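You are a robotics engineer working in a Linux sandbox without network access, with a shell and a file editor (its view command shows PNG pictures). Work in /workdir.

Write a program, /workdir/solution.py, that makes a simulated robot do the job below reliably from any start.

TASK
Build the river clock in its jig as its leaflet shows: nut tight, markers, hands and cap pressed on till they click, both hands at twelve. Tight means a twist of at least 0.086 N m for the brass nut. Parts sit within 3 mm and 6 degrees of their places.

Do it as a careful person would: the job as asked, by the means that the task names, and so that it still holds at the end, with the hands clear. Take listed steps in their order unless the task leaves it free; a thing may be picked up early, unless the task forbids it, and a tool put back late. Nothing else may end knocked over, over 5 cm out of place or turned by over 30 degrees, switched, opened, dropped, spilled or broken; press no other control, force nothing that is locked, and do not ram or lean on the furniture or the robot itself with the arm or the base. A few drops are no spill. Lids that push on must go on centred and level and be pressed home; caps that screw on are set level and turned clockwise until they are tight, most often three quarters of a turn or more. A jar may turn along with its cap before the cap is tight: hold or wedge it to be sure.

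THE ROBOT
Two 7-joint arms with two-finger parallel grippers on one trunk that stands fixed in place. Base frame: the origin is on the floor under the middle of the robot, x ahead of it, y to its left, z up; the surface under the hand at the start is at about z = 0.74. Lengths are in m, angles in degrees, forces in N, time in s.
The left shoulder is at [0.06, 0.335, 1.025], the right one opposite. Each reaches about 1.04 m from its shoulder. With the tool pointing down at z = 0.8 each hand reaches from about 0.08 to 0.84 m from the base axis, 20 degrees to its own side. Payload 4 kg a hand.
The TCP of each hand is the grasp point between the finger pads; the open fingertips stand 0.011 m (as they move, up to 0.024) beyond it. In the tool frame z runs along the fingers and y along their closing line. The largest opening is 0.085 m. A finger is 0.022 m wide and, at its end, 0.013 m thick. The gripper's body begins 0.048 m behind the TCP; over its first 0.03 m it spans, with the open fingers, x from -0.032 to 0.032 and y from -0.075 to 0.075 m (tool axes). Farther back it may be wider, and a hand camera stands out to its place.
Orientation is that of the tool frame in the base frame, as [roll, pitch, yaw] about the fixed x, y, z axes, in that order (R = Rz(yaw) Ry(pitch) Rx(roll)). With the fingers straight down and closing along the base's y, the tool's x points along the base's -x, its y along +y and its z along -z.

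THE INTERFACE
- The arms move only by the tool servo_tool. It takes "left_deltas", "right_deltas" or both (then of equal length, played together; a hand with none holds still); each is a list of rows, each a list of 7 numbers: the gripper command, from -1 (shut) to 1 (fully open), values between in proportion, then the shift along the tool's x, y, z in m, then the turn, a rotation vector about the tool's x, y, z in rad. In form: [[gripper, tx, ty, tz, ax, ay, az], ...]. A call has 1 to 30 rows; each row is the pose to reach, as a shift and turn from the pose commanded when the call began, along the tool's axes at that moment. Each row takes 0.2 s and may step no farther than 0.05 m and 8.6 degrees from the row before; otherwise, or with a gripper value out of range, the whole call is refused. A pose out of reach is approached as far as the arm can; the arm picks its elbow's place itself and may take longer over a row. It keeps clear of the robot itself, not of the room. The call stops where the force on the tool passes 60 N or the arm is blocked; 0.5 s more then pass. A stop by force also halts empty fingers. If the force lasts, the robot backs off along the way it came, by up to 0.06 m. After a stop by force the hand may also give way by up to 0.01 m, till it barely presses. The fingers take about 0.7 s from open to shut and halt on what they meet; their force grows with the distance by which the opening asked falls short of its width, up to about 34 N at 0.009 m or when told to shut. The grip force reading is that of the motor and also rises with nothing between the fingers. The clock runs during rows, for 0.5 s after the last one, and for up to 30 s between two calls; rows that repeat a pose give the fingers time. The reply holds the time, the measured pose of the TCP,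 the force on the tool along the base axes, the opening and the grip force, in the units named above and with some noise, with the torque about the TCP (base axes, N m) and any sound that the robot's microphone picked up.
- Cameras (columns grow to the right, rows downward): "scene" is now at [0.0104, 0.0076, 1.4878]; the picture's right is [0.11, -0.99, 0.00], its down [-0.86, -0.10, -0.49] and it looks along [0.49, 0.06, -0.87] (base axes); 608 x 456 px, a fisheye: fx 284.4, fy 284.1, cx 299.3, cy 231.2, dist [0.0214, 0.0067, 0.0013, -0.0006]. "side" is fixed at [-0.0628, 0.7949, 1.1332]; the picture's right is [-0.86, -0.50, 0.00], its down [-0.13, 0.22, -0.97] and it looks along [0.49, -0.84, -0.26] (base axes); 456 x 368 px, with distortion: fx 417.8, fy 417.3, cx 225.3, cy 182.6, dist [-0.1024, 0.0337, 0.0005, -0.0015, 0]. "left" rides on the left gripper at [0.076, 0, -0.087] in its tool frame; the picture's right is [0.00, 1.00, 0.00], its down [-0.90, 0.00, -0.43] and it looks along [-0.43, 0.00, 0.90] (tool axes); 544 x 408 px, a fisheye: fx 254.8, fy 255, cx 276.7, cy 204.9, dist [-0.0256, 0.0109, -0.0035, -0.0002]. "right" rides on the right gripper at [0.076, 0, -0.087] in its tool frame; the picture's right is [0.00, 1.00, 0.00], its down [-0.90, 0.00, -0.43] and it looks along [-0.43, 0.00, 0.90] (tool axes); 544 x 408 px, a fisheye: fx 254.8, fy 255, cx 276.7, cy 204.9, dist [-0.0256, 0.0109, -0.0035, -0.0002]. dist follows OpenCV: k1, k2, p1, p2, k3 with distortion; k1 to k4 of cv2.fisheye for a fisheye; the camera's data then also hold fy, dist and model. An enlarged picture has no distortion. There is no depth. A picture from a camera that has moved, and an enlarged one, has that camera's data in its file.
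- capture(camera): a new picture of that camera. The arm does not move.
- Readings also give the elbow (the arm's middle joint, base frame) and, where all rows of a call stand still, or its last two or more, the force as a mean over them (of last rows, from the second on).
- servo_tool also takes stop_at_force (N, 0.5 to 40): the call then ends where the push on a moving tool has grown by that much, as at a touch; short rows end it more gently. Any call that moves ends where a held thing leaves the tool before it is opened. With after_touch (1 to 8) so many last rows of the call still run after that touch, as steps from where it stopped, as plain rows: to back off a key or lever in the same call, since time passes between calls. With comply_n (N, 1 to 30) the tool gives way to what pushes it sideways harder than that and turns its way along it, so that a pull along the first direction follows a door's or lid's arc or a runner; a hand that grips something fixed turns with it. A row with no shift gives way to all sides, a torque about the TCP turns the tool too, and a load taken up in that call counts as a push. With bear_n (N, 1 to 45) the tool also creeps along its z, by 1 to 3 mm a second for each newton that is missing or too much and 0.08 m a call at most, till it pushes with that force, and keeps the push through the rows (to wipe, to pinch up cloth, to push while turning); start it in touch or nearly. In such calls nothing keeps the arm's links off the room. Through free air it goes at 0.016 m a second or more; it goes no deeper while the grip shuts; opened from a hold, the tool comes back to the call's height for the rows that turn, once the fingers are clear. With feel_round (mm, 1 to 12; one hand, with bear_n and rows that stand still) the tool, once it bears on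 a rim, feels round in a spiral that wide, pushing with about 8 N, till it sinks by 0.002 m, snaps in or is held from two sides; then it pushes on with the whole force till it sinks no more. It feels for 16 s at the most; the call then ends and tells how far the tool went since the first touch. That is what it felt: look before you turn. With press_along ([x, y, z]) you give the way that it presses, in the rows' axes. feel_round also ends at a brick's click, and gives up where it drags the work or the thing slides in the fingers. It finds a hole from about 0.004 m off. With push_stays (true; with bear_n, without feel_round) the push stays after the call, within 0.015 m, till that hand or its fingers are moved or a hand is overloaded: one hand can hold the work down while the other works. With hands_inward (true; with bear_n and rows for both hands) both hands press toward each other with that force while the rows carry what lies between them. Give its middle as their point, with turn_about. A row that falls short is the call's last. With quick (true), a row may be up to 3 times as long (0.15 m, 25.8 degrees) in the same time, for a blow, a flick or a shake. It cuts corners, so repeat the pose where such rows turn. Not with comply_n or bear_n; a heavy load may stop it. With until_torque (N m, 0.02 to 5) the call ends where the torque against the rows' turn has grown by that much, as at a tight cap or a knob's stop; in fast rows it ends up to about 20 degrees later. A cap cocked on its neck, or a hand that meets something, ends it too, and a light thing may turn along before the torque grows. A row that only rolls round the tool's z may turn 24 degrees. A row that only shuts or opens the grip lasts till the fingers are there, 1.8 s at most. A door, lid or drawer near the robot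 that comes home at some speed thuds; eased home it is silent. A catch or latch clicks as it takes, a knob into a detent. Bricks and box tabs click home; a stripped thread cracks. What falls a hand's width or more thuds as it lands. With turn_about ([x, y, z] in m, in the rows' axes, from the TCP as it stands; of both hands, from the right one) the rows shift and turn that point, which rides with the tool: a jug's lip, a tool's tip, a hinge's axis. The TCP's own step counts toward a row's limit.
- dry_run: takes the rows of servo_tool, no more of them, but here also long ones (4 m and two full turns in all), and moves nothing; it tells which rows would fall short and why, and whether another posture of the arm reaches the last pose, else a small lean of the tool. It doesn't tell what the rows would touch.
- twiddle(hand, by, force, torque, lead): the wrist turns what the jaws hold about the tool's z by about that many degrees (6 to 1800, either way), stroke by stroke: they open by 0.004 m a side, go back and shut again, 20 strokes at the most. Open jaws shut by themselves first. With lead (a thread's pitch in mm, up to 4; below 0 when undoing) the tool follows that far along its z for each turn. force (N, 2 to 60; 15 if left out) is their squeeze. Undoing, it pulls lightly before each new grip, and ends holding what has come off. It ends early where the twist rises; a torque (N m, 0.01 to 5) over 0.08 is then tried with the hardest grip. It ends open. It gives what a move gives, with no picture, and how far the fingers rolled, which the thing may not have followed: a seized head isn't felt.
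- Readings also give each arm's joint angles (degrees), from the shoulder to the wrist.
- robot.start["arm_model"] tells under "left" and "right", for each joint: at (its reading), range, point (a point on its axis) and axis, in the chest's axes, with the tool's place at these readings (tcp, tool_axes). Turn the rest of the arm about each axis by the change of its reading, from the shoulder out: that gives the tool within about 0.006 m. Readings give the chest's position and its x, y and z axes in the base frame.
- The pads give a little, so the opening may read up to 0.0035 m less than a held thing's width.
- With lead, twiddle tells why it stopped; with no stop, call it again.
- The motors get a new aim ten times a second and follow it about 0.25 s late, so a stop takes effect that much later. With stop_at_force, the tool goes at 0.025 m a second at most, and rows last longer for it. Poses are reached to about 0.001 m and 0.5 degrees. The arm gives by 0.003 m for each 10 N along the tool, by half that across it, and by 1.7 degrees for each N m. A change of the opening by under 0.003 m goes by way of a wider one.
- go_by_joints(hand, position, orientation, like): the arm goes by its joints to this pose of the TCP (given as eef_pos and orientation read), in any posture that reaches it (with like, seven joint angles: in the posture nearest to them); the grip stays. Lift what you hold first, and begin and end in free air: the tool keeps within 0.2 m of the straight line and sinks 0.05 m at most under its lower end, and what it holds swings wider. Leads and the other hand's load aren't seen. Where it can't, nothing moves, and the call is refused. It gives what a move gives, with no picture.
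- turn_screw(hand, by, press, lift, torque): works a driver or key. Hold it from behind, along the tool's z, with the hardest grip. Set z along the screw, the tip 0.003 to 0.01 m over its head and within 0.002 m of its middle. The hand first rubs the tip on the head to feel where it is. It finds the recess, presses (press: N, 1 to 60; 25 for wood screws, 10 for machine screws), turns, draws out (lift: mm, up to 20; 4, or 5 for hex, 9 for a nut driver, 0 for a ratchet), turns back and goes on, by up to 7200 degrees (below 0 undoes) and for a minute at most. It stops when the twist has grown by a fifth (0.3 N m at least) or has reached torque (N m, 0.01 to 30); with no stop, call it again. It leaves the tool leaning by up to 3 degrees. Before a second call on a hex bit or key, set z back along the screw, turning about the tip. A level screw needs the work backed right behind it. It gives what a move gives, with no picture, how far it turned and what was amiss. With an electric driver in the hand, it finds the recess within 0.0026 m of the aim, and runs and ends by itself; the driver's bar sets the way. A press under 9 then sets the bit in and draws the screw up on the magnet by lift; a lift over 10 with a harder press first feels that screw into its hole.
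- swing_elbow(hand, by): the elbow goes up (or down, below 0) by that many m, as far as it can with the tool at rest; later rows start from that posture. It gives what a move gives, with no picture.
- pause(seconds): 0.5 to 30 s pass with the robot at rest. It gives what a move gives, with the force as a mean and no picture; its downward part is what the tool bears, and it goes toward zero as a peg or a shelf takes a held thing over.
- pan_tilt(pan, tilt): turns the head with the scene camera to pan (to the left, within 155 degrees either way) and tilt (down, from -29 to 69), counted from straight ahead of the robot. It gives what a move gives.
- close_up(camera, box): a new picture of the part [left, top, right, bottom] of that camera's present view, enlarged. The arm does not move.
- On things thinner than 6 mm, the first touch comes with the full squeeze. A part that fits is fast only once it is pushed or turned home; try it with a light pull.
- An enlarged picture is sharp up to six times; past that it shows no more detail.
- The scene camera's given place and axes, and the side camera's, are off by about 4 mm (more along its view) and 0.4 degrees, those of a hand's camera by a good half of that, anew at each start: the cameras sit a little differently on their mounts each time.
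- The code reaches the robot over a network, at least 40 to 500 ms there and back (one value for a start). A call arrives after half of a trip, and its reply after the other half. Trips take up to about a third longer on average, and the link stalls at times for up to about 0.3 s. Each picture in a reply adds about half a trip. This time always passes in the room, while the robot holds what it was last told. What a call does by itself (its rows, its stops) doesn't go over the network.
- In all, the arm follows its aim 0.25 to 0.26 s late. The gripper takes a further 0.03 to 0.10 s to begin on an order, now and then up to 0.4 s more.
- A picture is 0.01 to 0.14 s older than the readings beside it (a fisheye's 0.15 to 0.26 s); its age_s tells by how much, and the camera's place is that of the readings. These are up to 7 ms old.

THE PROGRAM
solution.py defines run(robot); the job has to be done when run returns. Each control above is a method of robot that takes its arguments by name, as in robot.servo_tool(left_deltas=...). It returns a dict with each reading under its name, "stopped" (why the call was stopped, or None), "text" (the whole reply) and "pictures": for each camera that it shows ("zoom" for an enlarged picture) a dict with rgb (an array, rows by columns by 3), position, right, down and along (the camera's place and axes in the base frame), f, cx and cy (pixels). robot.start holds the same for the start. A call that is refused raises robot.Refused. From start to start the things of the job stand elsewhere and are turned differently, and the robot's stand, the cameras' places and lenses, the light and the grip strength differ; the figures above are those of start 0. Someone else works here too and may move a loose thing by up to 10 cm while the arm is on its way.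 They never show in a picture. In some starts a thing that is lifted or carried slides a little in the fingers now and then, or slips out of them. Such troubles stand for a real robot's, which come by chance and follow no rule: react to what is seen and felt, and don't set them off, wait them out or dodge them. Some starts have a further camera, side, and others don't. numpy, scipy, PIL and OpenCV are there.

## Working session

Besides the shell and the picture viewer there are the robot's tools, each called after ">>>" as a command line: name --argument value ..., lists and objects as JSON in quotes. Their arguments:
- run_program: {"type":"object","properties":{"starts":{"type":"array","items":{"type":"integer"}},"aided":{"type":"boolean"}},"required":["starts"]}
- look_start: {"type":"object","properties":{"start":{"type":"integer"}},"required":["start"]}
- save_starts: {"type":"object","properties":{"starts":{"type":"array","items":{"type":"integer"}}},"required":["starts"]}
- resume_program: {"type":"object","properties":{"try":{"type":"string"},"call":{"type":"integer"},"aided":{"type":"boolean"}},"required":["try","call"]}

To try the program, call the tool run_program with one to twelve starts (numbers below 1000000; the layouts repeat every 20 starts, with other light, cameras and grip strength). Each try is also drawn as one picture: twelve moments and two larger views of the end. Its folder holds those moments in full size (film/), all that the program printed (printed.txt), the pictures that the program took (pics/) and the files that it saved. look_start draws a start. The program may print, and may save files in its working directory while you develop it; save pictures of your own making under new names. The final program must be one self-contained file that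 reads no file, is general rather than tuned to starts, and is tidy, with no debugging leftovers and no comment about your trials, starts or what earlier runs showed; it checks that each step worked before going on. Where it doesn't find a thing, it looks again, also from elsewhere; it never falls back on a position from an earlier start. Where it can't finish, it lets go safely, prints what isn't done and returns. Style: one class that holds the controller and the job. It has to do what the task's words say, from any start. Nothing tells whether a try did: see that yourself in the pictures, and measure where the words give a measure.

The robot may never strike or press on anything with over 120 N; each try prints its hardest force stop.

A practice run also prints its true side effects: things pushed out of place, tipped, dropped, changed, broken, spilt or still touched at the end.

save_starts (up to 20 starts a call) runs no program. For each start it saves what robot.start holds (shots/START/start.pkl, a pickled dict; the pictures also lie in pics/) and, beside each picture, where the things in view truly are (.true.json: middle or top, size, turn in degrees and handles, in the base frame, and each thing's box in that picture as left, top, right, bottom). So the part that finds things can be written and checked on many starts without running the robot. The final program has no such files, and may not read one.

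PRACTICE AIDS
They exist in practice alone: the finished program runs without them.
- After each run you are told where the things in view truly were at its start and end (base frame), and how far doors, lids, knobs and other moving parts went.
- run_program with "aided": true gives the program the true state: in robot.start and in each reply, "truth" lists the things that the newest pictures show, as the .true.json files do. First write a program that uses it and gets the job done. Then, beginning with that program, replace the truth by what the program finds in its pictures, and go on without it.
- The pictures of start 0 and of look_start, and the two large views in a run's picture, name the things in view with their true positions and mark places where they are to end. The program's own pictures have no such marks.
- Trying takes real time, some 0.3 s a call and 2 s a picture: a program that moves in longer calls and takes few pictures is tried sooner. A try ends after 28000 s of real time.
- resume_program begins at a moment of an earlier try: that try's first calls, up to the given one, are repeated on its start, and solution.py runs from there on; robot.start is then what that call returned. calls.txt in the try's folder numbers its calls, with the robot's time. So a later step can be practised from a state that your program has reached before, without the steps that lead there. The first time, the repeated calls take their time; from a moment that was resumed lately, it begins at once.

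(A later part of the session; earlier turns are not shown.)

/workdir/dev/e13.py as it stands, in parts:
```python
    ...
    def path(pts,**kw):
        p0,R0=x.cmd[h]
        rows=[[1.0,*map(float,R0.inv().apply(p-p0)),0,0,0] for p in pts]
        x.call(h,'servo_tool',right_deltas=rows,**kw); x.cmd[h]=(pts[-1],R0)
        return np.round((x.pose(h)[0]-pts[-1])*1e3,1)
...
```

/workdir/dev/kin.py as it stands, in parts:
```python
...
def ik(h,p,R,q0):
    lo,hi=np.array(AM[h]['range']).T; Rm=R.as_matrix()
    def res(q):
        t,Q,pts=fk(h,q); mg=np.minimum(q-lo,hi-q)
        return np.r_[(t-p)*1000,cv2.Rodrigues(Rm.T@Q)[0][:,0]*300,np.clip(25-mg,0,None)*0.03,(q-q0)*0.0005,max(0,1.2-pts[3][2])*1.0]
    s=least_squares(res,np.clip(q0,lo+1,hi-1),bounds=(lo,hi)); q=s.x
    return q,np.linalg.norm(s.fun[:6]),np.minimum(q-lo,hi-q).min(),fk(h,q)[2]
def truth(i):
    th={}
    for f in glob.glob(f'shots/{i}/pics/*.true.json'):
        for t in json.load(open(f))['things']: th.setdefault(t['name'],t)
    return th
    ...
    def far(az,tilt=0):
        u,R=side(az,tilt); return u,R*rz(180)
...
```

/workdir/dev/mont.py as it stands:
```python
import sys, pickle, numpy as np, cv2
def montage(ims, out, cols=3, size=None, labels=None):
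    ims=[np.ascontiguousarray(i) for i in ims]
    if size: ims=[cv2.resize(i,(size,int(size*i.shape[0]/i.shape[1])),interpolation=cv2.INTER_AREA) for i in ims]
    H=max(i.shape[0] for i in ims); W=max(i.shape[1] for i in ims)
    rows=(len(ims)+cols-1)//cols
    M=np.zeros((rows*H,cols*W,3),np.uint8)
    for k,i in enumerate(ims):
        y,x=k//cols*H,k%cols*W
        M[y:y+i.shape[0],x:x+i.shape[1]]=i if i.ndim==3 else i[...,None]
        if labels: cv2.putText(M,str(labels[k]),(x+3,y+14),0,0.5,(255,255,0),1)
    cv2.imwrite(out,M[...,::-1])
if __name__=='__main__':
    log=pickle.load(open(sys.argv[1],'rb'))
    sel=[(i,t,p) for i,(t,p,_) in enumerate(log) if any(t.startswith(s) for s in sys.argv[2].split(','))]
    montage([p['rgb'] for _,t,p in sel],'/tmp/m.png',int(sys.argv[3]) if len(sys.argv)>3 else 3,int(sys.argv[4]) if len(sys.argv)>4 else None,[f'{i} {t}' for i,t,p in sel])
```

View /tmp/m.png

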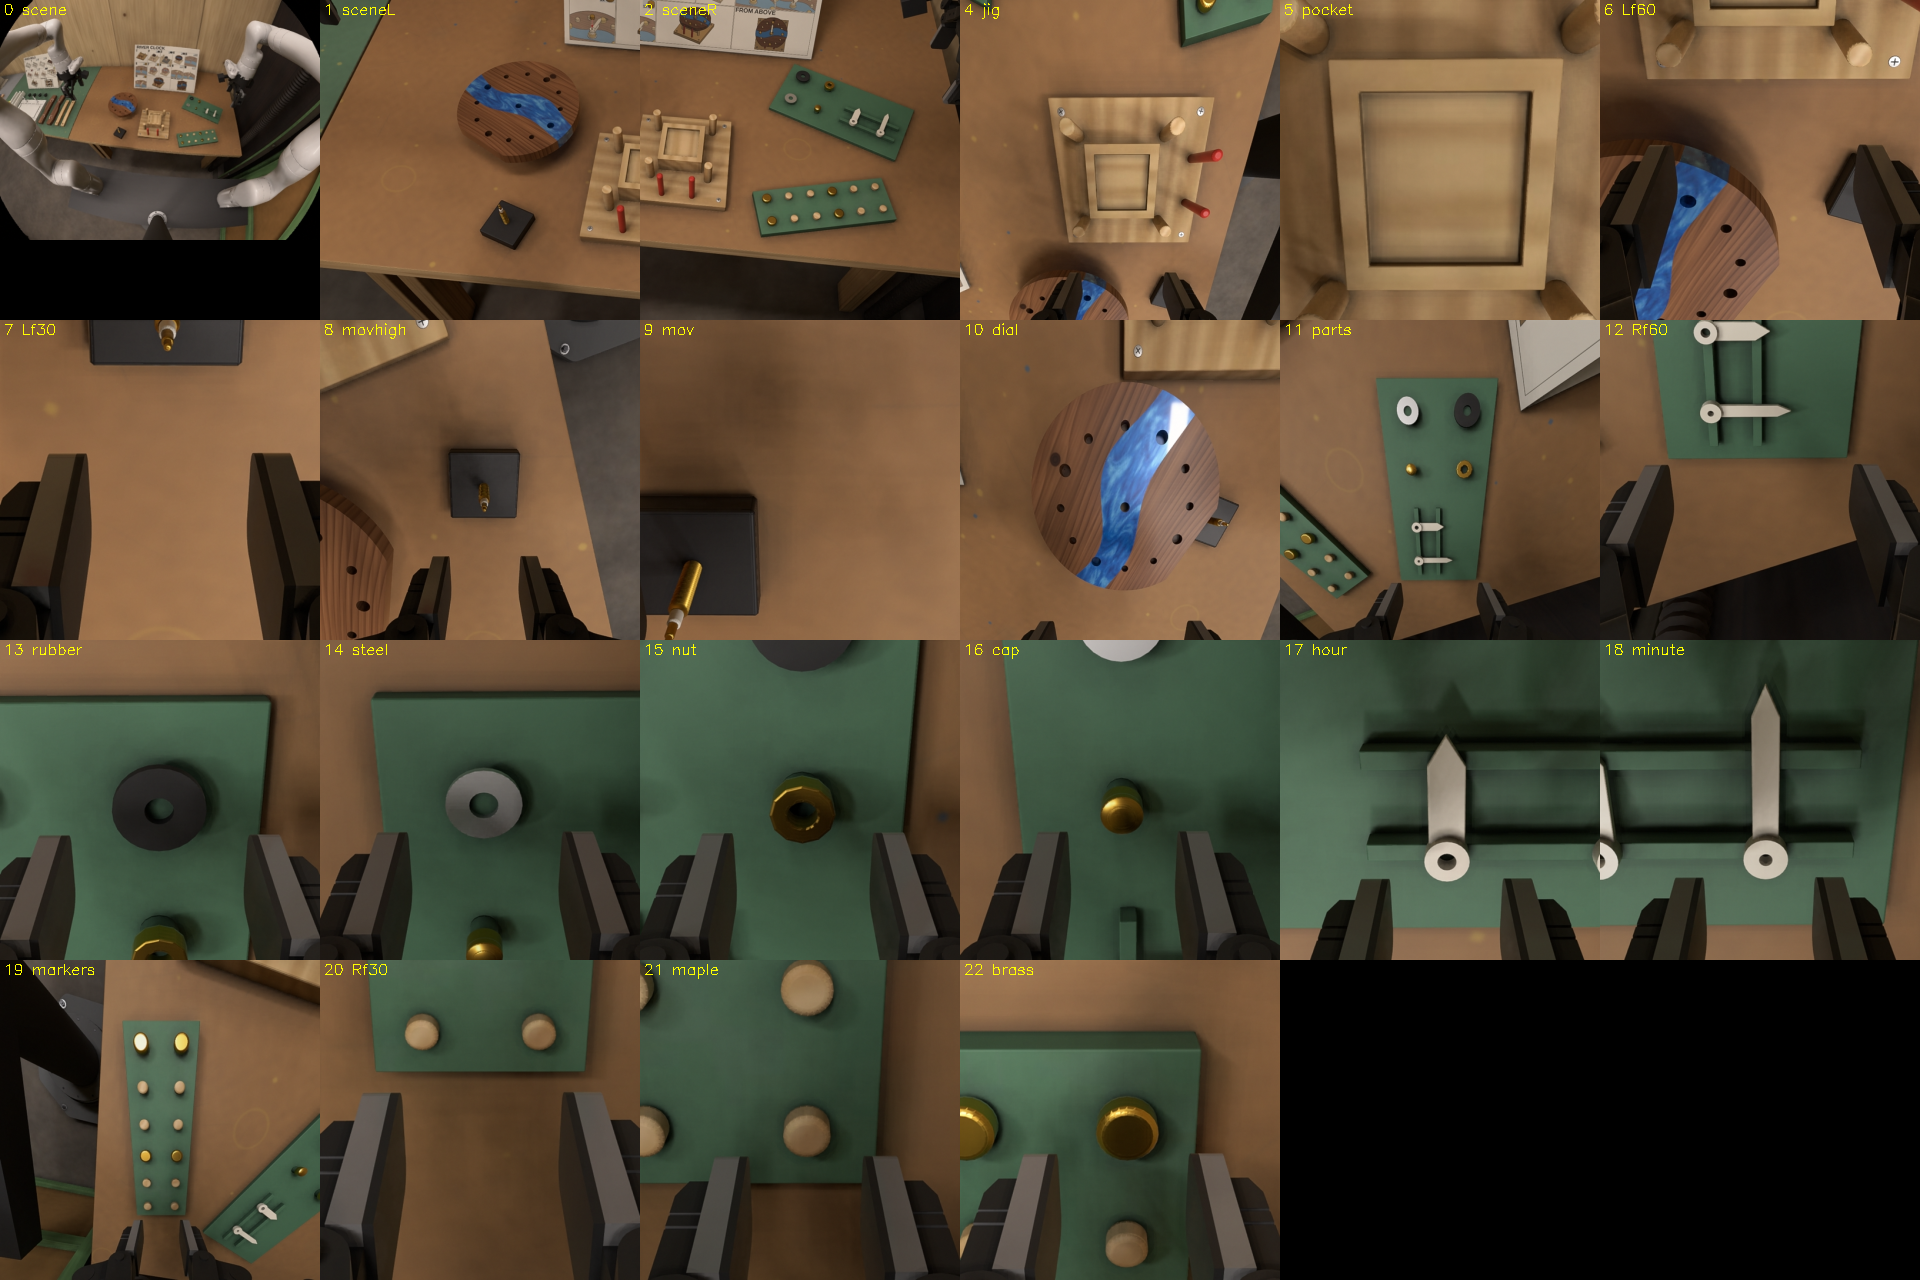

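```bash
cd /workdir && cat > dev/vis.py <<'EOF'
import itertools, pickle, glob, sys
import cv2, numpy as np
from scipy.spatial.transform import Rotation as Rot
sys.path.insert(0,'dev')
from mont import montage
MM=1e-3
MOUNT=np.array([0.076,0,-0.087]); MOUNT_TURN=Rot.from_euler('y',-25.5,degrees=True)*Rot.from_euler('z',90,degrees=True)
def yawed(a): return Rot.from_euler('z',a,degrees=True)
def tip(w): return 0.011+np.sqrt(0.057**2-(w/2-0.0055)**2)-0.0434
def view(p,st=None,hand=None,off=np.zeros(3)):
    axes=np.array([p['right'],p['down'],p['along']]).T; v=dict(rgb=p['rgb'],f=p['f'],c=np.array([p['cx'],p['cy']]),origin=p['position'],axes=axes)
    if hand:
        turn=Rot.from_matrix(axes)*MOUNT_TURN.inv(); tcp=(st[hand+'_eef_pos']+p['position']-turn.apply(MOUNT))/2
        v.update(tcp=tcp,turn=turn,origin=tcp+turn.apply(MOUNT+off))
    return v
def project(v,P):
    d=(P-v['origin'])@v['axes']; return v['c']+v['f']*d[...,:2]/np.maximum(d[...,2:],1e-3)
def arc(r,z=0,c=(0,0),a0=0,a1=360,n=40):
    a=np.radians(a0+(a1-a0)*(np.arange(n)+.5)/n); cs,sn=np.cos(a),np.sin(a)
    return np.stack([np.stack([c[0]+r*cs,c[1]+r*sn,z+0*a],1),np.stack([-sn,cs,0*a],1)],1)
def chain(pts,n=8):
    pts=np.array(pts,float); t=((np.arange(n)+.5)/n)[:,None]
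    return np.concatenate([np.stack([a+(b-a)*t,(b-a)/np.linalg.norm(b-a)+0*t],1) for a,b in zip(pts,pts[1:])])
def box(x0,x1,y0,y1,z,n=10): return chain([(x0,y0,z),(x1,y0,z),(x1,y1,z),(x0,y1,z),(x0,y0,z)],n)
def placed(outline,poses):
    c,s=np.cos(np.radians(poses[:,3]))[:,None,None],np.sin(np.radians(poses[:,3]))[:,None,None]
    ends=np.stack([outline[:,0],outline[:,0]+outline[:,1]*1e-3],1)
    x,y,z=ends[...,0],ends[...,1],ends[...,2]
    return (np.stack([c*x-s*y,s*x+c*y,z+0*c],-1)+poses[:,None,None,:3]).astype('f4')
def fit(v,outline,guess,spans,step):
    best=np.array(guess,float); spans=np.array(spans,float)
    scale=v['f']/((best[:3]+outline[:,0].mean(0)-v['origin'])@v['axes'][:,2])
    unit=np.array([1,1,1,np.degrees(1/np.hypot(*outline[:,0,:2].T).max())])
    img=np.log(v['rgb'].astype('f4')+12); free=spans>0
    while True:
        sigma=max(1.2,0.7*step*scale)
        b=cv2.GaussianBlur(img,(0,0),sigma); gx,gy=(cv2.Sobel(b,-1,*d,scale=sigma/8) for d in ((1,0),(0,1)))
        J=np.dstack([(gx*gx).mean(2),(gx*gy).mean(2),(gy*gy).mean(2)])
        counts=np.ceil(spans/(step*unit)-1e-6).astype(int)
        grid=best+np.array(list(itertools.product(*[range(-k,k+1) for k in counts])))*step*unit
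        sc=[]
        for part in np.array_split(grid,len(grid)*len(outline)//100000+1):
            uv=project(v,placed(outline,part)).astype('f4'); t=uv[:,:,1]-uv[:,:,0]; t/=np.linalg.norm(t,axis=-1,keepdims=True)+1e-9
            j=cv2.remap(J,np.ascontiguousarray(uv[:,:,0]),None,cv2.INTER_LINEAR)
            along=j[...,0]*t[...,0]**2+2*j[...,1]*t[...,0]*t[...,1]+j[...,2]*t[...,1]**2
            across=np.sqrt(np.abs(j[...,0]+j[...,2]-along)); along=np.sqrt(np.abs(along))
            sc.append((across/(across+0.06)-along/(along+0.06)).mean(1))
        sc=np.concatenate(sc); best=grid[sc.argmax()]
        if step*scale<0.5 or step<0.1*MM: return best,float(sc.max())
        spans=free*unit*step; step/=2
def draw(v,outline,pose,im=None,crop=True):
    im=v['rgb'].copy() if im is None else im; uv=project(v,placed(outline,np.array([pose])))[0,:,0]
    for p in uv: cv2.circle(im,tuple(np.round(p*16).astype(int)),16,(255,0,255),-1,cv2.LINE_AA,4)
    if not crop: return im
    c=(uv.min(0)+uv.max(0))/2; r=np.ptp(uv,axis=0).max()*0.6+8
    return cv2.warpAffine(im,np.array([[200/r,0,200-200/r*c[0]],[0,200/r,200-200/r*c[1]]]),(400,400),flags=cv2.INTER_CUBIC)
def fingers(w,T=7.5*MM):
    z=tip(w); return np.concatenate([chain([(.011,s*(w/2+T),z-.005),(.011,s*(w/2+T),z),(.011,s*w/2,z),(-.011,s*w/2,z),(-.011,s*w/2,z-.018)],8) for s in (-1,1)])
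def calib(p,st,hand,**kw):
    v=dict(view(p),origin=MOUNT,axes=MOUNT_TURN.as_matrix()); o=fingers(st[hand+'_opening'],**kw)
    pose,sc=fit(v,o,[0,0,0,0],[.006,.006,.006,0],.001); return -pose[:3],sc,draw(v,o,pose)
def load(d):
    L=pickle.load(open(d+'/log.pkl','rb')); return {t:(p,s) for t,p,s in L}
RUNS=sorted(glob.glob('runs/021_start*'))
EOF
cat > /tmp/a.py <<'EOF'
import sys; sys.path.insert(0,'dev')
from vis import *
import time
print(MOUNT_TURN.as_matrix().round(3))
ims=[]
for d in RUNS:
    L=load(d); s=d[-7:]
    for t,h in (('Lf30','left'),('Lf60','left'),('Rf30','right'),('Rf60','right'),('cap','right'),('rubber','right')):
        t0=time.time(); off,sc,im=calib(*L[t],h); s+=f' | {np.round(off*1e3,1)} {sc:.2f}'
        if d.endswith(('t5','t3')) and t in('Lf30','Rf30','cap'): ims.append(im)
    print(s)
print(time.time()-t0); montage(ims,'/tmp/m.png',3)
EOF
python3 /tmp/a.py
```

```text
[[ 0.    -0.903 -0.431]
 [ 1.     0.     0.   ]
 [ 0.    -0.431  0.903]]
start11 | [ 1.8 -0.6 -1.9] 0.55 | [ 0.4 -0.6 -0.1] 0.50 | [ 2.3  0.1 -5.3] 0.42 | [ 1.3  0.1 -3.8] 0.46 | [ 2.1  0.1 -4.7] 0.42 | [ 1.8  0.2 -4.1] 0.40
start13 | [ 1.6  0.4 -1.9] 0.48 | [ 1.3  0.4 -1.5] 0.43 | [-2.2  0.4  4.6] 0.39 | [-2.7  0.6  5.2] 0.45 | [-2.2  0.4  4.6] 0.40 | [-2.5  0.5  5.3] 0.41
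start14 | [ 4.3  1.  -0.8] 0.54 | [3.4 1.  0.5] 0.53 | [ 2.3 -2.  -1.2] 0.39 | [ 1.4 -1.8  0.1] 0.45 | [ 1.6 -1.8 -0. ] 0.42 | [ 1.6 -1.8  0.2] 0.38
start18 | [ 2.  -1.8  2.1] 0.40 | [ 0.9 -1.8  3.5] 0.53 | [ 3.4 -0.5  5.1] 0.40 | [ 2.4 -0.5  6.5] 0.43 | [ 3.1 -0.5  5.7] 0.40 | [ 2.8 -0.4  6.1] 0.38
_start2 | [ 2.1  2.8 -0.1] 0.53 | [0.9 2.6 1.6] 0.36 | [ 1.9 -0.1 -2.1] 0.39 | [ 1.4 -0.2 -1.4] 0.47 | [ 1.8 -0.1 -1.9] 0.40 | [ 2.1 -0.1 -2.4] 0.44
_start3 | [ 1.3  0.1 -2.6] 0.45 | [ 0.8 -0.1 -1.9] 0.57 | [-2.1  1.7  6.1] 0.38 | [-2.8  1.6  7.1] 0.46 | [-2.6  1.6  7. ] 0.40 | [-2.4  1.6  6.8] 0.43
_start5 | [ 2.  -1.6  2.1] 0.49 | [ 1.4 -1.7  2.6] 0.44 | [ 2.4 -0.2  1.1] 0.40 | [ 1.1 -0.2  3.1] 0.41 | [ 1.7 -0.2  2.2] 0.38 | [ 1.9 -0.2  1.9] 0.46
0.2006535530090332
```

View /tmp/m.png

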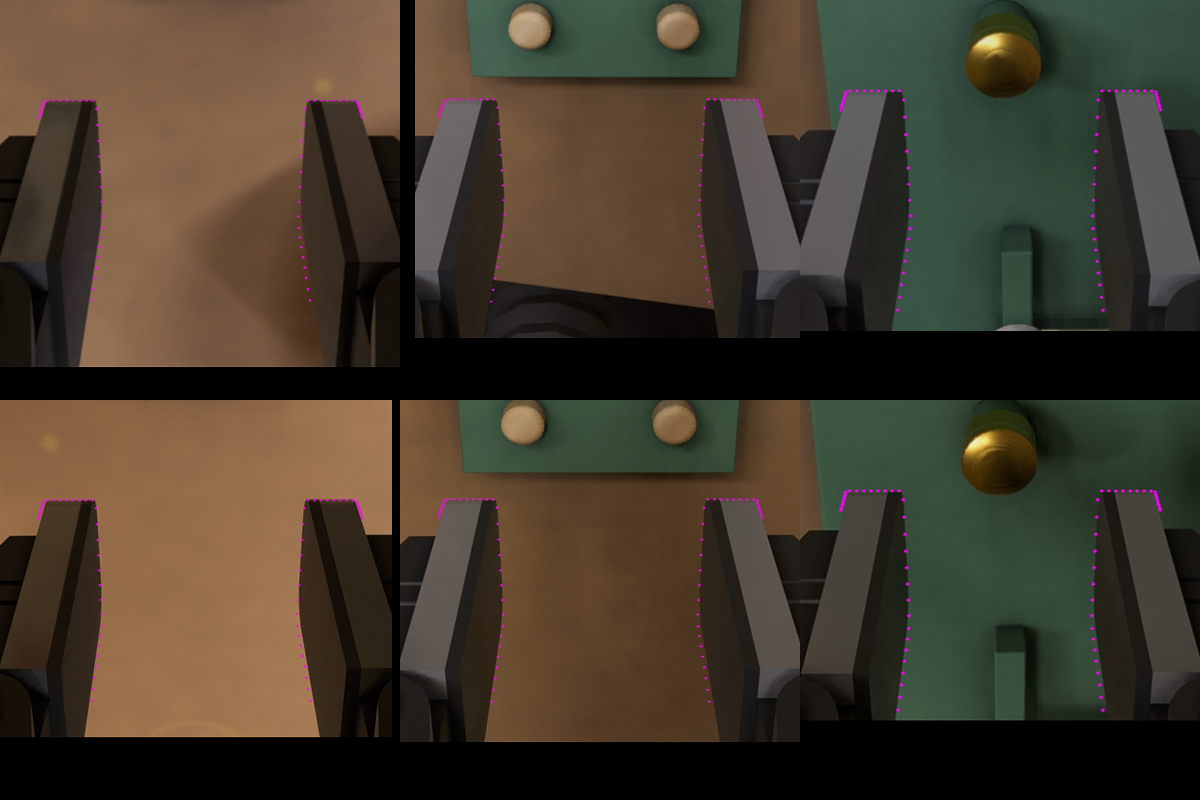

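```bash
cd /workdir && cat >> dev/vis.py <<'EOF'
def fingers(w,T=7.5*MM,d=-0.8*MM,dz=0):
    z=tip(w)+dz; w=w+d; return np.concatenate([chain([(.011,s*(w/2+T),z-.005),(.011,s*(w/2+T),z),(.011,s*w/2,z),(-.011,s*w/2,z),(-.011,s*w/2,z-.018)],8) for s in (-1,1)])
def drum(v,at,r,top,bottom=None,bore=None):
    d=v['origin']-at; a=np.degrees(np.arctan2(d[1],d[0]))
    o=[arc(r,top)] if bottom is None else [arc(r,top,a0=a+90,a1=a+270,n=24),arc(r,bottom,a0=a-90,a1=a+90,n=16)]
    if bore: o.append(arc(bore,top,n=24))
    return np.concatenate(o)
def dial_outline():
    o=[arc(.09,0,a0=-150,a1=150,n=60),chain([(-.079,-.042,0),(-.079,.042,0)],14),arc(.0043,0,n=8)]
    for k in range(12): a=np.radians(30*k); o.append(arc(.005 if k%3==0 else .00365,0,(.063*np.cos(a),.063*np.sin(a)),n=8))
    return np.concatenate(o)
EOF
cat > /tmp/a.py <<'EOF'
import sys; sys.path.insert(0,'dev')
from vis import *
ims=[]; np.set_printoptions(precision=1,suppress=True,linewidth=200); E={}
for d in RUNS:
    L=load(d); T=L['truth'][1]; s=d[-7:]
    off={h:np.mean([calib(*L[t],h)[0] for t in ts],0) for h,ts in (('left',('Lf30','Lf60')),('right',('Rf30','Rf60')))}
    s+=f" dd {1e3*(calib(*L['Rf30'],'right')[0]-calib(*L['Rf60'],'right')[0])[2]:.1f}"
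    def test(tag,h,C,mk,spans,step,yaw=0):
        global s
        v=view(*L[tag],h,off[h]); o=mk(v,np.array(C)); pose,sc=fit(v,o,[*C,yaw],spans,step)
        e=v['turn'].inv().apply(pose[:3]-C)*1e3; s+=f' | {tag} {e} {pose[3]-yaw:.1f} {sc:.2f}'; E.setdefault(tag,[]).append([*e,pose[3]-yaw,sc])
        if d.endswith(('t5','t3')): ims.append(draw(v,o,pose))
    xy=lambda t,z:[*t['centre'][:2],z]
    test('rubber','right',xy(T['rubber washer'][0],.756),lambda v,C:drum(v,C,.014,.003,0,.00425),[.01,.01,0,0],.0007)
    test('steel','right',xy(T['steel washer'][0],.756),lambda v,C:drum(v,C,.0115,.002,0,.00425),[.01,.01,0,0],.0007)
    test('maple','right',xy(T['maple hour marker'][-1],.756),lambda v,C:drum(v,C,.006,.0055,0),[.01,.01,0,0],.0007)
    test('brass','right',xy(T['brass hour marker'][2],.756),lambda v,C:drum(v,C,.008,.0055,0),[.01,.01,0,0],.0007)
    M=T['clock movement'][0]; test('movhigh','left',xy(M,.756),lambda v,C:box(-.028,.028,-.028,.028,0),[.01,.01,0,5],.001,M['yaw']+90)
    D=T['river dial'][0]; a=D['yaw']+90; C=np.array(xy(D,.808))-yawed(a).apply([.0055,0,0]); test('dial','left',C,lambda v,C:dial_outline(),[.004,.004,.004,2],.001,a)
for k,e in E.items(): print(k,np.mean(e,0).round(2).tolist(),np.std(e,0).round(2).tolist())
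montage(ims,'/tmp/m.png',6,300)
EOF
python3 /tmp/a.py
```

```text
rubber [2.03, 0.12, 0.0, 0.0, 0.43] [0.56, 0.46, 0.0, 0.0, 0.03]
steel [1.52, -0.0, -0.0, 0.0, 0.54] [0.55, 0.43, 0.0, 0.0, 0.04]
maple [1.25, -0.08, -0.0, 0.0, 0.51] [0.53, 0.89, 0.0, 0.0, 0.01]
brass [1.56, 0.0, -0.0, 0.0, 0.46] [0.52, 0.74, 0.0, 0.0, 0.01]
movhigh [3.3, -0.16, 0.01, 0.0, 0.49] [0.54, 0.41, 0.01, 0.49, 0.03]
dial [0.35, -0.11, 2.5, 0.07, 0.41] [0.64, 0.51, 0.3, 0.28, 0.01]
```

View /tmp/m.png

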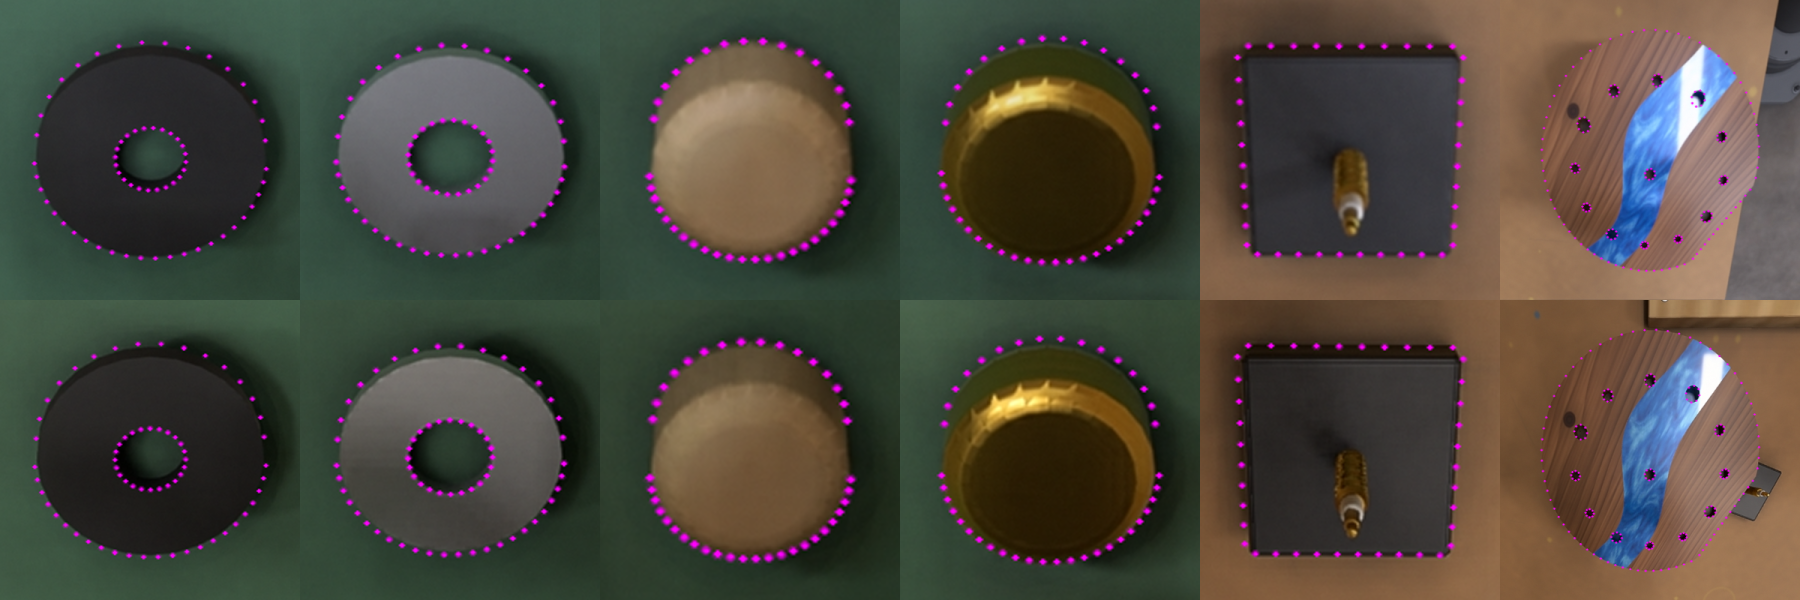

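```bash
cd /workdir && python3 - <<'EOF'
s=open('dev/vis.py').read()
s=s.replace("d=-0.8*MM,dz=0)","d=-0.8*MM,dz=-2.2*MM)")
open('dev/vis.py','w').write(s)
EOF
cat >> dev/vis.py <<'EOF'
def ortho(v,c,half,z,res):
    gx,gy=(np.arange(h,-h,-res) for h in np.broadcast_to(half,2)); W=np.stack(np.broadcast_arrays(c[0]+gx[:,None],c[1]+gy,z),-1); uv=project(v,W).astype('f4')
    return cv2.remap(v['rgb'],uv,None,cv2.INTER_LINEAR),W
EOF
python3 /tmp/a.py; cat > /tmp/b.py <<'EOF'
import sys; sys.path.insert(0,'dev')
from vis import *
d='runs/021_start13'; L=load(d); T=L['truth'][1]
off={h:np.mean([calib(*L[t],h)[0] for t in ts],0) for h,ts in (('left',('Lf30','Lf60')),('right',('Rf30','Rf60')))}
np.set_printoptions(precision=1,suppress=True,linewidth=200)
# free-size probes: best radius and heights
def scan(name,tag,h,Cf,mk,vals,spans=[.004,.004,0,0]):
    S=[];Er=[]
    for d in RUNS:
        L,off=DATA[d]; v=view(*L[tag],h,off[h]); C=Cf(L['truth'][1]); r=[fit(v,mk(v,C[:3],*p),C,spans,.0006) for p in vals]
        S.append([x[1] for x in r]); Er.append([np.r_[v['turn'].inv().apply(x[0][:3]-C[:3])[:2]*1e3,x[0][3]-C[3]] for x in r])
    S=np.mean(S,0); Er=np.array(Er)
    for k in np.argsort(-S)[:3]: print(name,vals[k],round(S[k],3),Er[:,k].mean(0),Er[:,k].std(0))
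DATA={}
for d in RUNS:
    L=load(d); DATA[d]=L,{h:np.mean([calib(*L[t],h)[0] for t in ts],0) for h,ts in (('left',('Lf30','Lf60')),('right',('Rf30','Rf60')))}
def at(u,v):
    def f(T):
        W=T['rubber washer'][0]; a=W['yaw']+90; return np.r_[np.array([*W['centre'][:2],.756])+yawed(a).apply([u,v,0]),a]
    return f
P=itertools.product
scan('nut','nut','right',at(0,-.055),lambda v,C,r,t,b:drum(v,C,r*MM,t*MM,0,b*MM),list(P((9,9.4,9.8),(6,7,8),(3.8,4.25,4.7))))
scan('cap','cap','right',at(-.064,-.055),lambda v,C,r,t:drum(v,C,r*MM,t*MM,0),list(P((6,6.4),(5,6,7,8,9))))
scan('hubH','hour','right',at(-.0614,-.1254),lambda v,C,r,t,b:drum(v,C,r*MM,t*MM,None,b*MM),list(P((6.5,6.8),(6.5,),(2.5,2.8))))
scan('hubM','minute','right',at(-.0612,-.176),lambda v,C,r,t,b:drum(v,C,r*MM,t*MM,None,b*MM),list(P((6.5,6.8),(6.5,),(1.75,2))))
J=lambda T:np.array([.465,.0705,.74,0])
scan('pocket','pocket','left',J,lambda v,C,a,z:box(-a*MM,a*MM,-a*MM,a*MM,z*MM),list(P((28.3,28.6,28.9,29.2,29.5),(54,))))
scan('block','pocket','left',J,lambda v,C,a,z:box(-a*MM,a*MM,-a*MM,a*MM,z*MM),list(P((36.5,37,37.5,38),(54,))))
L,off=DATA['runs/021_start13']; ims=[]
for t,h,c,half,z in (('hour','right',at(-.045,-.1254),.03,.760),('minute','right',at(-.04,-.176),.035,.760),('jig','left',J,.11,.756)):
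    im,_=ortho(view(*L[t],h,off[h]),c(L['truth'][1]),half,z,half/250); ims.append(im)
montage(ims,'/tmp/m.png',3)
EOF
python3 /tmp/b.py
```

```text
rubber [0.81, -0.04, 0.0, 0.0, 0.49] [0.56, 0.47, 0.0, 0.0, 0.02]
steel [0.33, -0.09, -0.0, 0.0, 0.59] [0.51, 0.43, 0.0, 0.0, 0.03]
maple [0.13, -0.13, 0.0, 0.0, 0.53] [0.55, 0.9, 0.0, 0.0, 0.01]
brass [0.09, -0.13, 0.0, 0.0, 0.49] [0.58, 0.79, 0.0, 0.0, 0.02]
movhigh [0.52, 0.11, 0.0, 0.03, 0.52] [0.37, 0.46, 0.0, 0.31, 0.04]
dial [0.36, -0.14, 0.25, 0.09, 0.41] [0.64, 0.53, 0.46, 0.29, 0.01]
nut (9.4, 6, 4.25) 0.436 [0.3 0.3 0. ] [0.5 0.4 0. ]
nut (9, 7, 4.25) 0.427 [0.7 0.3 0. ] [0.5 0.4 0. ]
nut (9, 8, 4.25) 0.417 [1.2 0.3 0. ] [0.5 0.4 0. ]
cap (6, 7) 0.547 [ 0.5 -0.1  0. ] [0.9 0.7 0. ]
cap (6.4, 6) 0.531 [ 0.1 -0.2  0. ] [0.9 0.7 0. ]
cap (6, 8) 0.525 [ 0.9 -0.2  0. ] [0.9 0.7 0. ]
hubH (6.8, 6.5, 2.8) 0.628 [ 0.6 -0.6  0. ] [0.6 1.1 0. ]
hubH (6.5, 6.5, 2.8) 0.621 [ 0.7 -0.6  0. ] [0.5 1.  0. ]
hubH (6.8, 6.5, 2.5) 0.58 [ 0.6 -0.6  0. ] [0.5 1.  0. ]
hubM (6.8, 6.5, 2) 0.615 [0.9 1.2 0. ] [1.4 0.8 0. ]
hubM (6.5, 6.5, 2) 0.612 [0.9 1.2 0. ] [1.4 0.8 0. ]
hubM (6.8, 6.5, 1.75) 0.58 [0.9 1.1 0. ] [1.4 0.8 0. ]
pocket (28.6, 54) 0.668 [ 0.9 -0.1  0. ] [0.5 0.5 0. ]
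pocket (28.9, 54) 0.668 [0.7 0.1 0. ] [0.5 0.5 0. ]
pocket (28.3, 54) 0.619 [ 0.9 -0.4  0. ] [0.7 0.6 0. ]
block (38, 54) 0.521 [ 0.7 -0.   0. ] [0.5 0.5 0. ]
block (37.5, 54) 0.478 [0.8 0.1 0. ] [0.5 0.5 0. ]
block (36.5, 54) 0.333 [ 2.  -1.3  0. ] [0.5 0.5 0. ]
```

View /tmp/m.png

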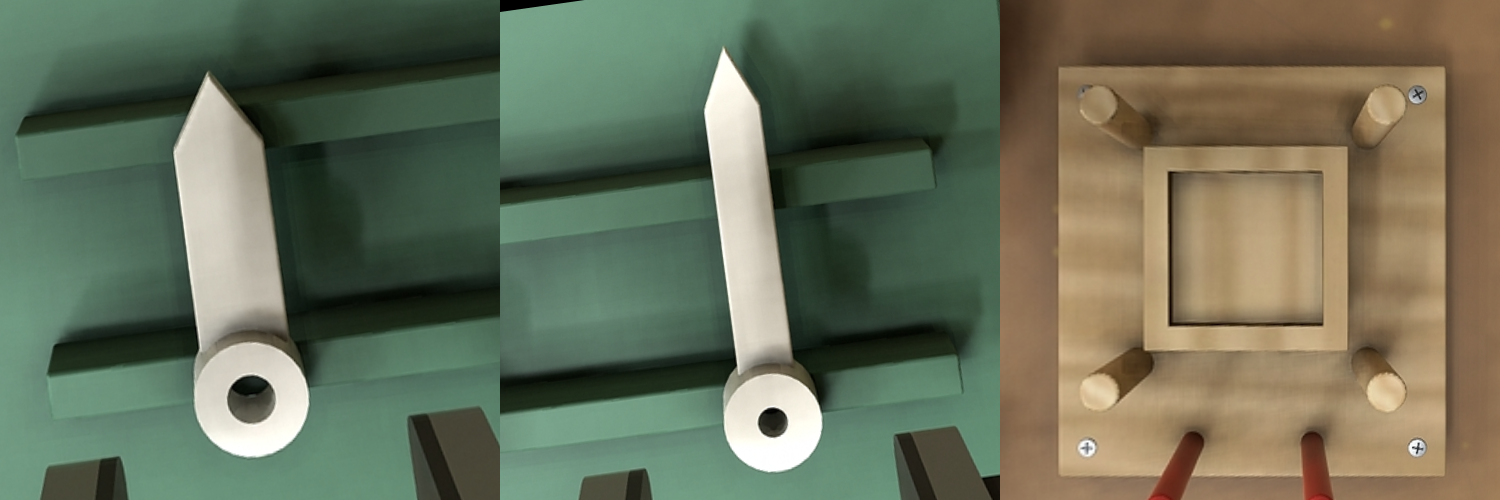

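```bash
cd /workdir && cat > /tmp/b.py <<'EOF'
import sys; sys.path.insert(0,'dev')
from vis import *
np.set_printoptions(precision=2,suppress=True,linewidth=200)
def blobs(mask,im,W):
    n,lab=cv2.connectedComponents(mask.astype('u1')); out=[]
    for k in np.flatnonzero(np.bincount(lab.ravel())[1:]>=30)+1:
        pts=W[lab==k][:,:2].astype('f4'); c,(a,b),ang=cv2.minAreaRect(pts)
        out.append((np.array(c),max(a,b)*1e3+1,min(a,b)*1e3+1,len(pts),np.median(im[lab==k],0)))
    return out
F={}; ims=[]
disk=lambda n:cv2.getStructuringElement(cv2.MORPH_ELLIPSE,(n,n))
for d in RUNS:
    L=load(d); T=L['truth'][1]; v=view(L['sceneR'][0]); im,W=ortho(v,(.5,-.12),.27,.76,.001); f=cv2.GaussianBlur(im.astype('f4'),(0,0),.7)+3; r,g,b=f.transpose(2,0,1)
    green=((g>1.18*r)&(g>1.03*b)).astype('u1'); green=cv2.morphologyEx(green,cv2.MORPH_OPEN,disk(3))
    m=cv2.morphologyEx(cv2.morphologyEx(green,cv2.MORPH_CLOSE,disk(35))-green,cv2.MORPH_OPEN,disk(5))
    lev=np.median(f[green>0],0)
    Wm=T['rubber washer'][0]; a=Wm['yaw']+90; at=lambda u,v:np.array(Wm['centre'][:2])+yawed(a).apply([u,v,0])[:2]
    tr=[('rubber',at(0,0)),('steel',at(-.064,0)),('nut',at(0,-.055)),('cap',at(-.064,-.055)),('hour',at(-.046,-.1254)),('minute',at(-.039,-.176))]+[(k,t['centre'][:2]) for k in('brass','maple') for t in T[k+' hour marker']]
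    for c,l,w,n,col in blobs(m,f,W):
        k,p=min(tr,key=lambda t:np.linalg.norm(t[1]-c)); k=k if np.linalg.norm(p-c)<.02 else 'junk'
        F.setdefault(k,[]).append([l,w,n/100,np.log(col[0]/lev[1]),np.log(col[0]/col[2]),np.log(col[0]/col[1]),np.linalg.norm(p-c)*1e3])
    if len(ims)<3: o=im.copy(); o[m>0]=o[m>0]//2+[120,0,120]; ims.append(o)
    red=blobs((r>2.2*g)&(r>2.2*b),f,W); print(d[-7:],lev,'red',[(c.round(3).tolist(),round(l),round(w)) for c,l,w,n,col in red])
for k,x in F.items(): x=np.array(x); print(k,len(x),x.min(0),x.max(0))
montage(ims,'/tmp/m.png',3)
EOF
python3 /tmp/b.py
```

```text
start11 [ 85.79 117.23  92.19] red [([0.399, 0.105], 44, 10), ([0.398, 0.05], 42, 9)]
start13 [ 94.43 138.04 112.46] red [([0.396, 0.096], 42, 9), ([0.396, 0.044], 41, 9)]
start14 [72.29 94.14 67.82] red [([0.392, 0.1], 44, 11), ([0.392, 0.046], 43, 10)]
start18 [70.99 98.64 75.87] red [([0.393, 0.101], 43, 10), ([0.393, 0.047], 42, 9)]
_start2 [ 68.16 101.89  85.59] red [([0.393, 0.093], 43, 10), ([0.393, 0.04], 42, 9)]
_start3 [ 93.6  131.57 108.19] red [([0.408, 0.101], 45, 10), ([0.409, 0.047], 44, 10)]
_start5 [66.65 88.85 65.24] red [([0.398, 0.1], 44, 11), ([0.397, 0.046], 42, 10)]
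rubber 7 [26.   25.    4.76 -0.84 -0.11 -0.05  2.55] [31.   28.    6.68 -0.71  0.21  0.08 13.54]
nut 7 [22.   20.    3.56 -0.11  1.13  0.19  1.69] [26.   22.    4.5  -0.05  1.38  0.23 17.16]
minute 7 [58.7  17.    6.56  0.53  0.01 -0.02  4.34] [62.15 19.32  7.17  0.61  0.25  0.09 13.82]
hour 7 [44.87 17.    5.86  0.55  0.   -0.02  3.15] [48.48 19.01  6.44  0.7   0.24  0.08 13.18]
steel 7 [24.   23.    3.82  0.23 -0.01 -0.01  2.15] [26.   25.75  5.02  0.37  0.24  0.09 13.04]
cap 7 [15.85 13.    1.67 -0.18  0.91  0.12  1.44] [19.   15.    2.29 -0.12  1.17  0.18 15.57]
junk 4 [27.83 25.29  3.74 -0.    0.5   0.21 21.98] [61.39 31.   12.13  0.19  0.79  0.32 27.4 ]
maple 57 [15.   13.73  1.64  0.01  0.29  0.04  0.5 ] [226.63  19.84  37.41   0.53   0.62   0.23  19.48]
brass 28 [18.   17.    2.37 -0.19  1.13  0.19  0.5 ] [22.   20.    3.4   0.1   1.51  0.33 13.95]
```

View /tmp/m.png

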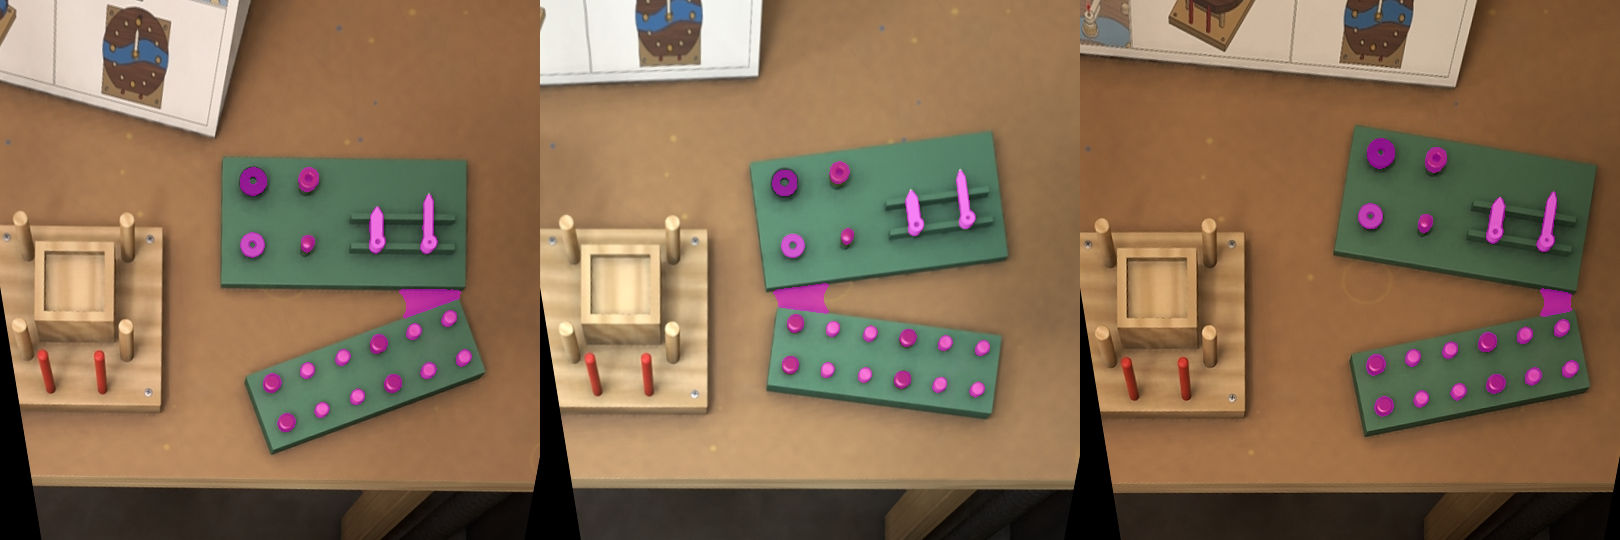

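```bash
cd /workdir && grep -o 'q \[[^]]*\]' runs/012_start0/printed.txt | sed -n '2p;5p;9p' | tr '\n' ' '; echo; cat > /tmp/a.py <<'EOF'
import sys; sys.path.insert(0,'dev')
from kin import *
J=np.array([.465,.0705]); U=lambda a:np.array([np.cos(np.radians(a)),np.sin(np.radians(a))])
def gap(p,lo,hi): return np.linalg.norm(np.maximum(np.maximum(np.array(lo)-p,p-hi),0))
def plan(C,yaw):
    best=[]
    for al in range(84,117,2):
        for de in range(-10,27,2):
            be=al+de; b=be+yaw; d=C-J-0.087*U(al); p=np.array([d@U(be),d@U(be-90)])
            room=min(gap(p,(0,-.046),(.40,.046)),gap(p,(.06,0),(.22,.095)))-.055
            cost=abs(de)*0.3+max(0,.025-room)*1000+max(0,100-b)+max(0,b-135)+max(0,be-125)+abs(al-100)*0.1
            best.append((cost,al,de,round(room*1e3)))
    return min(best)
for i in range(20):
    t=truth(i)['river dial']; yaw=t['yaw']+90; C=np.array(t['centre'][:2])-.0055*U(yaw)
    c,al,de,room=plan(C,yaw); b=al+de+yaw; out=[]
    for P,bb,tl in ((np.r_[C+.087*U(al+yaw)+.04*U(b),.801],b,7),(np.r_[C+.087*U(al+yaw),.83],b,0),(np.r_[J+.087*U(al),.817],al+de,0)):
        q,e,m,pts=ik('left',P,far(bb,tl)[1],np.array([40,50,0,100,-60,90,30.])); out.append(f'e{e:.0f} m{m:.0f} q{q.round().astype(int).tolist() if len(out)==0 else ""} ez{pts[3][2]:.2f}')
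    print(i,C.round(2),yaw,'al',al,'de',de,'b',b,'room',room,*out)
EOF
python3 /tmp/a.py
```

```text
q [-7.3, 29.4, 7.3, 81.6, -4.0, 69.4, 22.9] q [-41.5, 91.5, -29.9, 40.0, -30.7, 106.8, 40.3] q [-57.3, 83.4, -45.7, 122.3, -61.0, 40.5, 83.8] 
0 [0.56 0.3 ] -23.0 al 116 de 8 b 101.0 room 48 e0 m16 q[-42, 80, 1, 67, -60, 101, 62] ez1.10 e0 m16 q ez1.10 e0 m9 q ez1.05
1 [0.54 0.3 ] 20.0 al 116 de 2 b 138.0 room 24 e0 m22 q[-54, 75, 5, 123, -84, 86, 108] ez1.14 e0 m22 q ez1.13 e0 m14 q ez1.08
2 [0.59 0.29] -10.0 al 110 de 0 b 100.0 room 46 e0 m16 q[-41, 81, -1, 63, -60, 101, 58] ez1.09 e0 m17 q ez1.09 e0 m21 q ez1.11
3 [0.41 0.42] -34.0 al 116 de 18 b 100.0 room 30 e0 m18 q[-77, 89, -41, 61, -13, 99, 43] ez1.04 e0 m20 q ez1.04 e0 m4 q ez0.97
4 [0.54 0.27] -21.0 al 116 de 12 b 107.0 room 23 e0 m22 q[-42, 75, 4, 85, -65, 95, 73] ez1.13 e0 m21 q ez1.13 e0 m7 q ez1.02
5 [0.54 0.27] -30.0 al 116 de 12 b 98.0 room 27 e0 m16 q[-40, 79, 2, 69, -60, 101, 64] ez1.11 e0 m16 q ez1.11 e0 m7 q ez1.02
6 [0.54 0.36] -8.0 al 112 de 0 b 104.0 room 27 e0 m22 q[-58, 81, -16, 67, -43, 95, 56] ez1.09 e0 m22 q ez1.09 e0 m19 q ez1.10
7 [0.55 0.38] -20.0 al 116 de 4 b 100.0 room 67 e0 m20 q[-62, 89, -36, 52, -25, 97, 41] ez1.03 e0 m21 q ez1.04 e0 m12 q ez1.07
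8 [0.53 0.33] 25.0 al 116 de 0 b 141.0 room 23 e0 m21 q[-60, 75, 6, 124, -81, 85, 109] ez1.14 e0 m21 q ez1.13 e0 m15 q ez1.08
9 [0.57 0.31] -32.0 al 116 de 10 b 94.0 room 57 e0 m21 q[-52, 90, -35, 50, -28, 96, 40] ez1.03 e0 m20 q ez1.04 e0 m8 q ez1.04
10 [0.55 0.26] 35.0 al 116 de 8 b 159.0 room 26 e5 m0 q[-94, 112, -34, 145, -123, 46, 175] ez0.87 e0 m1 q ez0.97 e0 m9 q ez1.05
11 [0.49 0.41] 34.0 al 116 de 2 b 152.0 room 27 e0 m18 q[-67, 77, 15, 127, -79, 94, 116] ez1.12 e0 m17 q ez1.11 e0 m14 q ez1.08
12 [0.56 0.26] -6.0 al 116 de 6 b 116.0 room 27 e0 m25 q[-40, 73, 7, 99, -74, 92, 84] ez1.15 e0 m23 q ez1.14 e0 m11 q ez1.06
13 [0.55 0.27] 25.0 al 116 de 0 b 141.0 room 17 e0 m15 q[-50, 77, 5, 130, -91, 88, 118] ez1.12 e0 m16 q ez1.11 e0 m15 q ez1.08
14 [0.58 0.38] -23.0 al 116 de 8 b 101.0 room 104 e0 m19 q[-60, 93, -43, 44, -21, 98, 35] ez1.01 e0 m20 q ez1.02 e0 m9 q ez1.05
15 [0.54 0.29] -8.0 al 116 de 8 b 116.0 room 24 e0 m24 q[-45, 73, 7, 95, -69, 93, 82] ez1.15 e0 m25 q ez1.14 e0 m9 q ez1.05
16 [0.55 0.35] 21.0 al 112 de 0 b 133.0 room 30 e0 m29 q[-56, 73, 6, 110, -75, 88, 94] ez1.15 e0 m25 q ez1.14 e0 m19 q ez1.10
17 [0.59 0.35] -6.0 al 106 de 0 b 100.0 room 47 e0 m20 q[-55, 88, -29, 51, -35, 97, 43] ez1.04 e0 m8 q ez1.07 e0 m25 q ez1.12
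18 [0.5 0.4] 21.0 al 116 de 0 b 137.0 room 29 e0 m27 q[-65, 73, 8, 110, -69, 90, 95] ez1.15 e0 m25 q ez1.14 e0 m15 q ez1.08
19 [0.46 0.41] 15.0 al 116 de 8 b 139.0 room 27 e0 m27 q[-70, 73, 9, 111, -66, 90, 97] ez1.15 e0 m23 q ez1.14 e0 m9 q ez1.05
```

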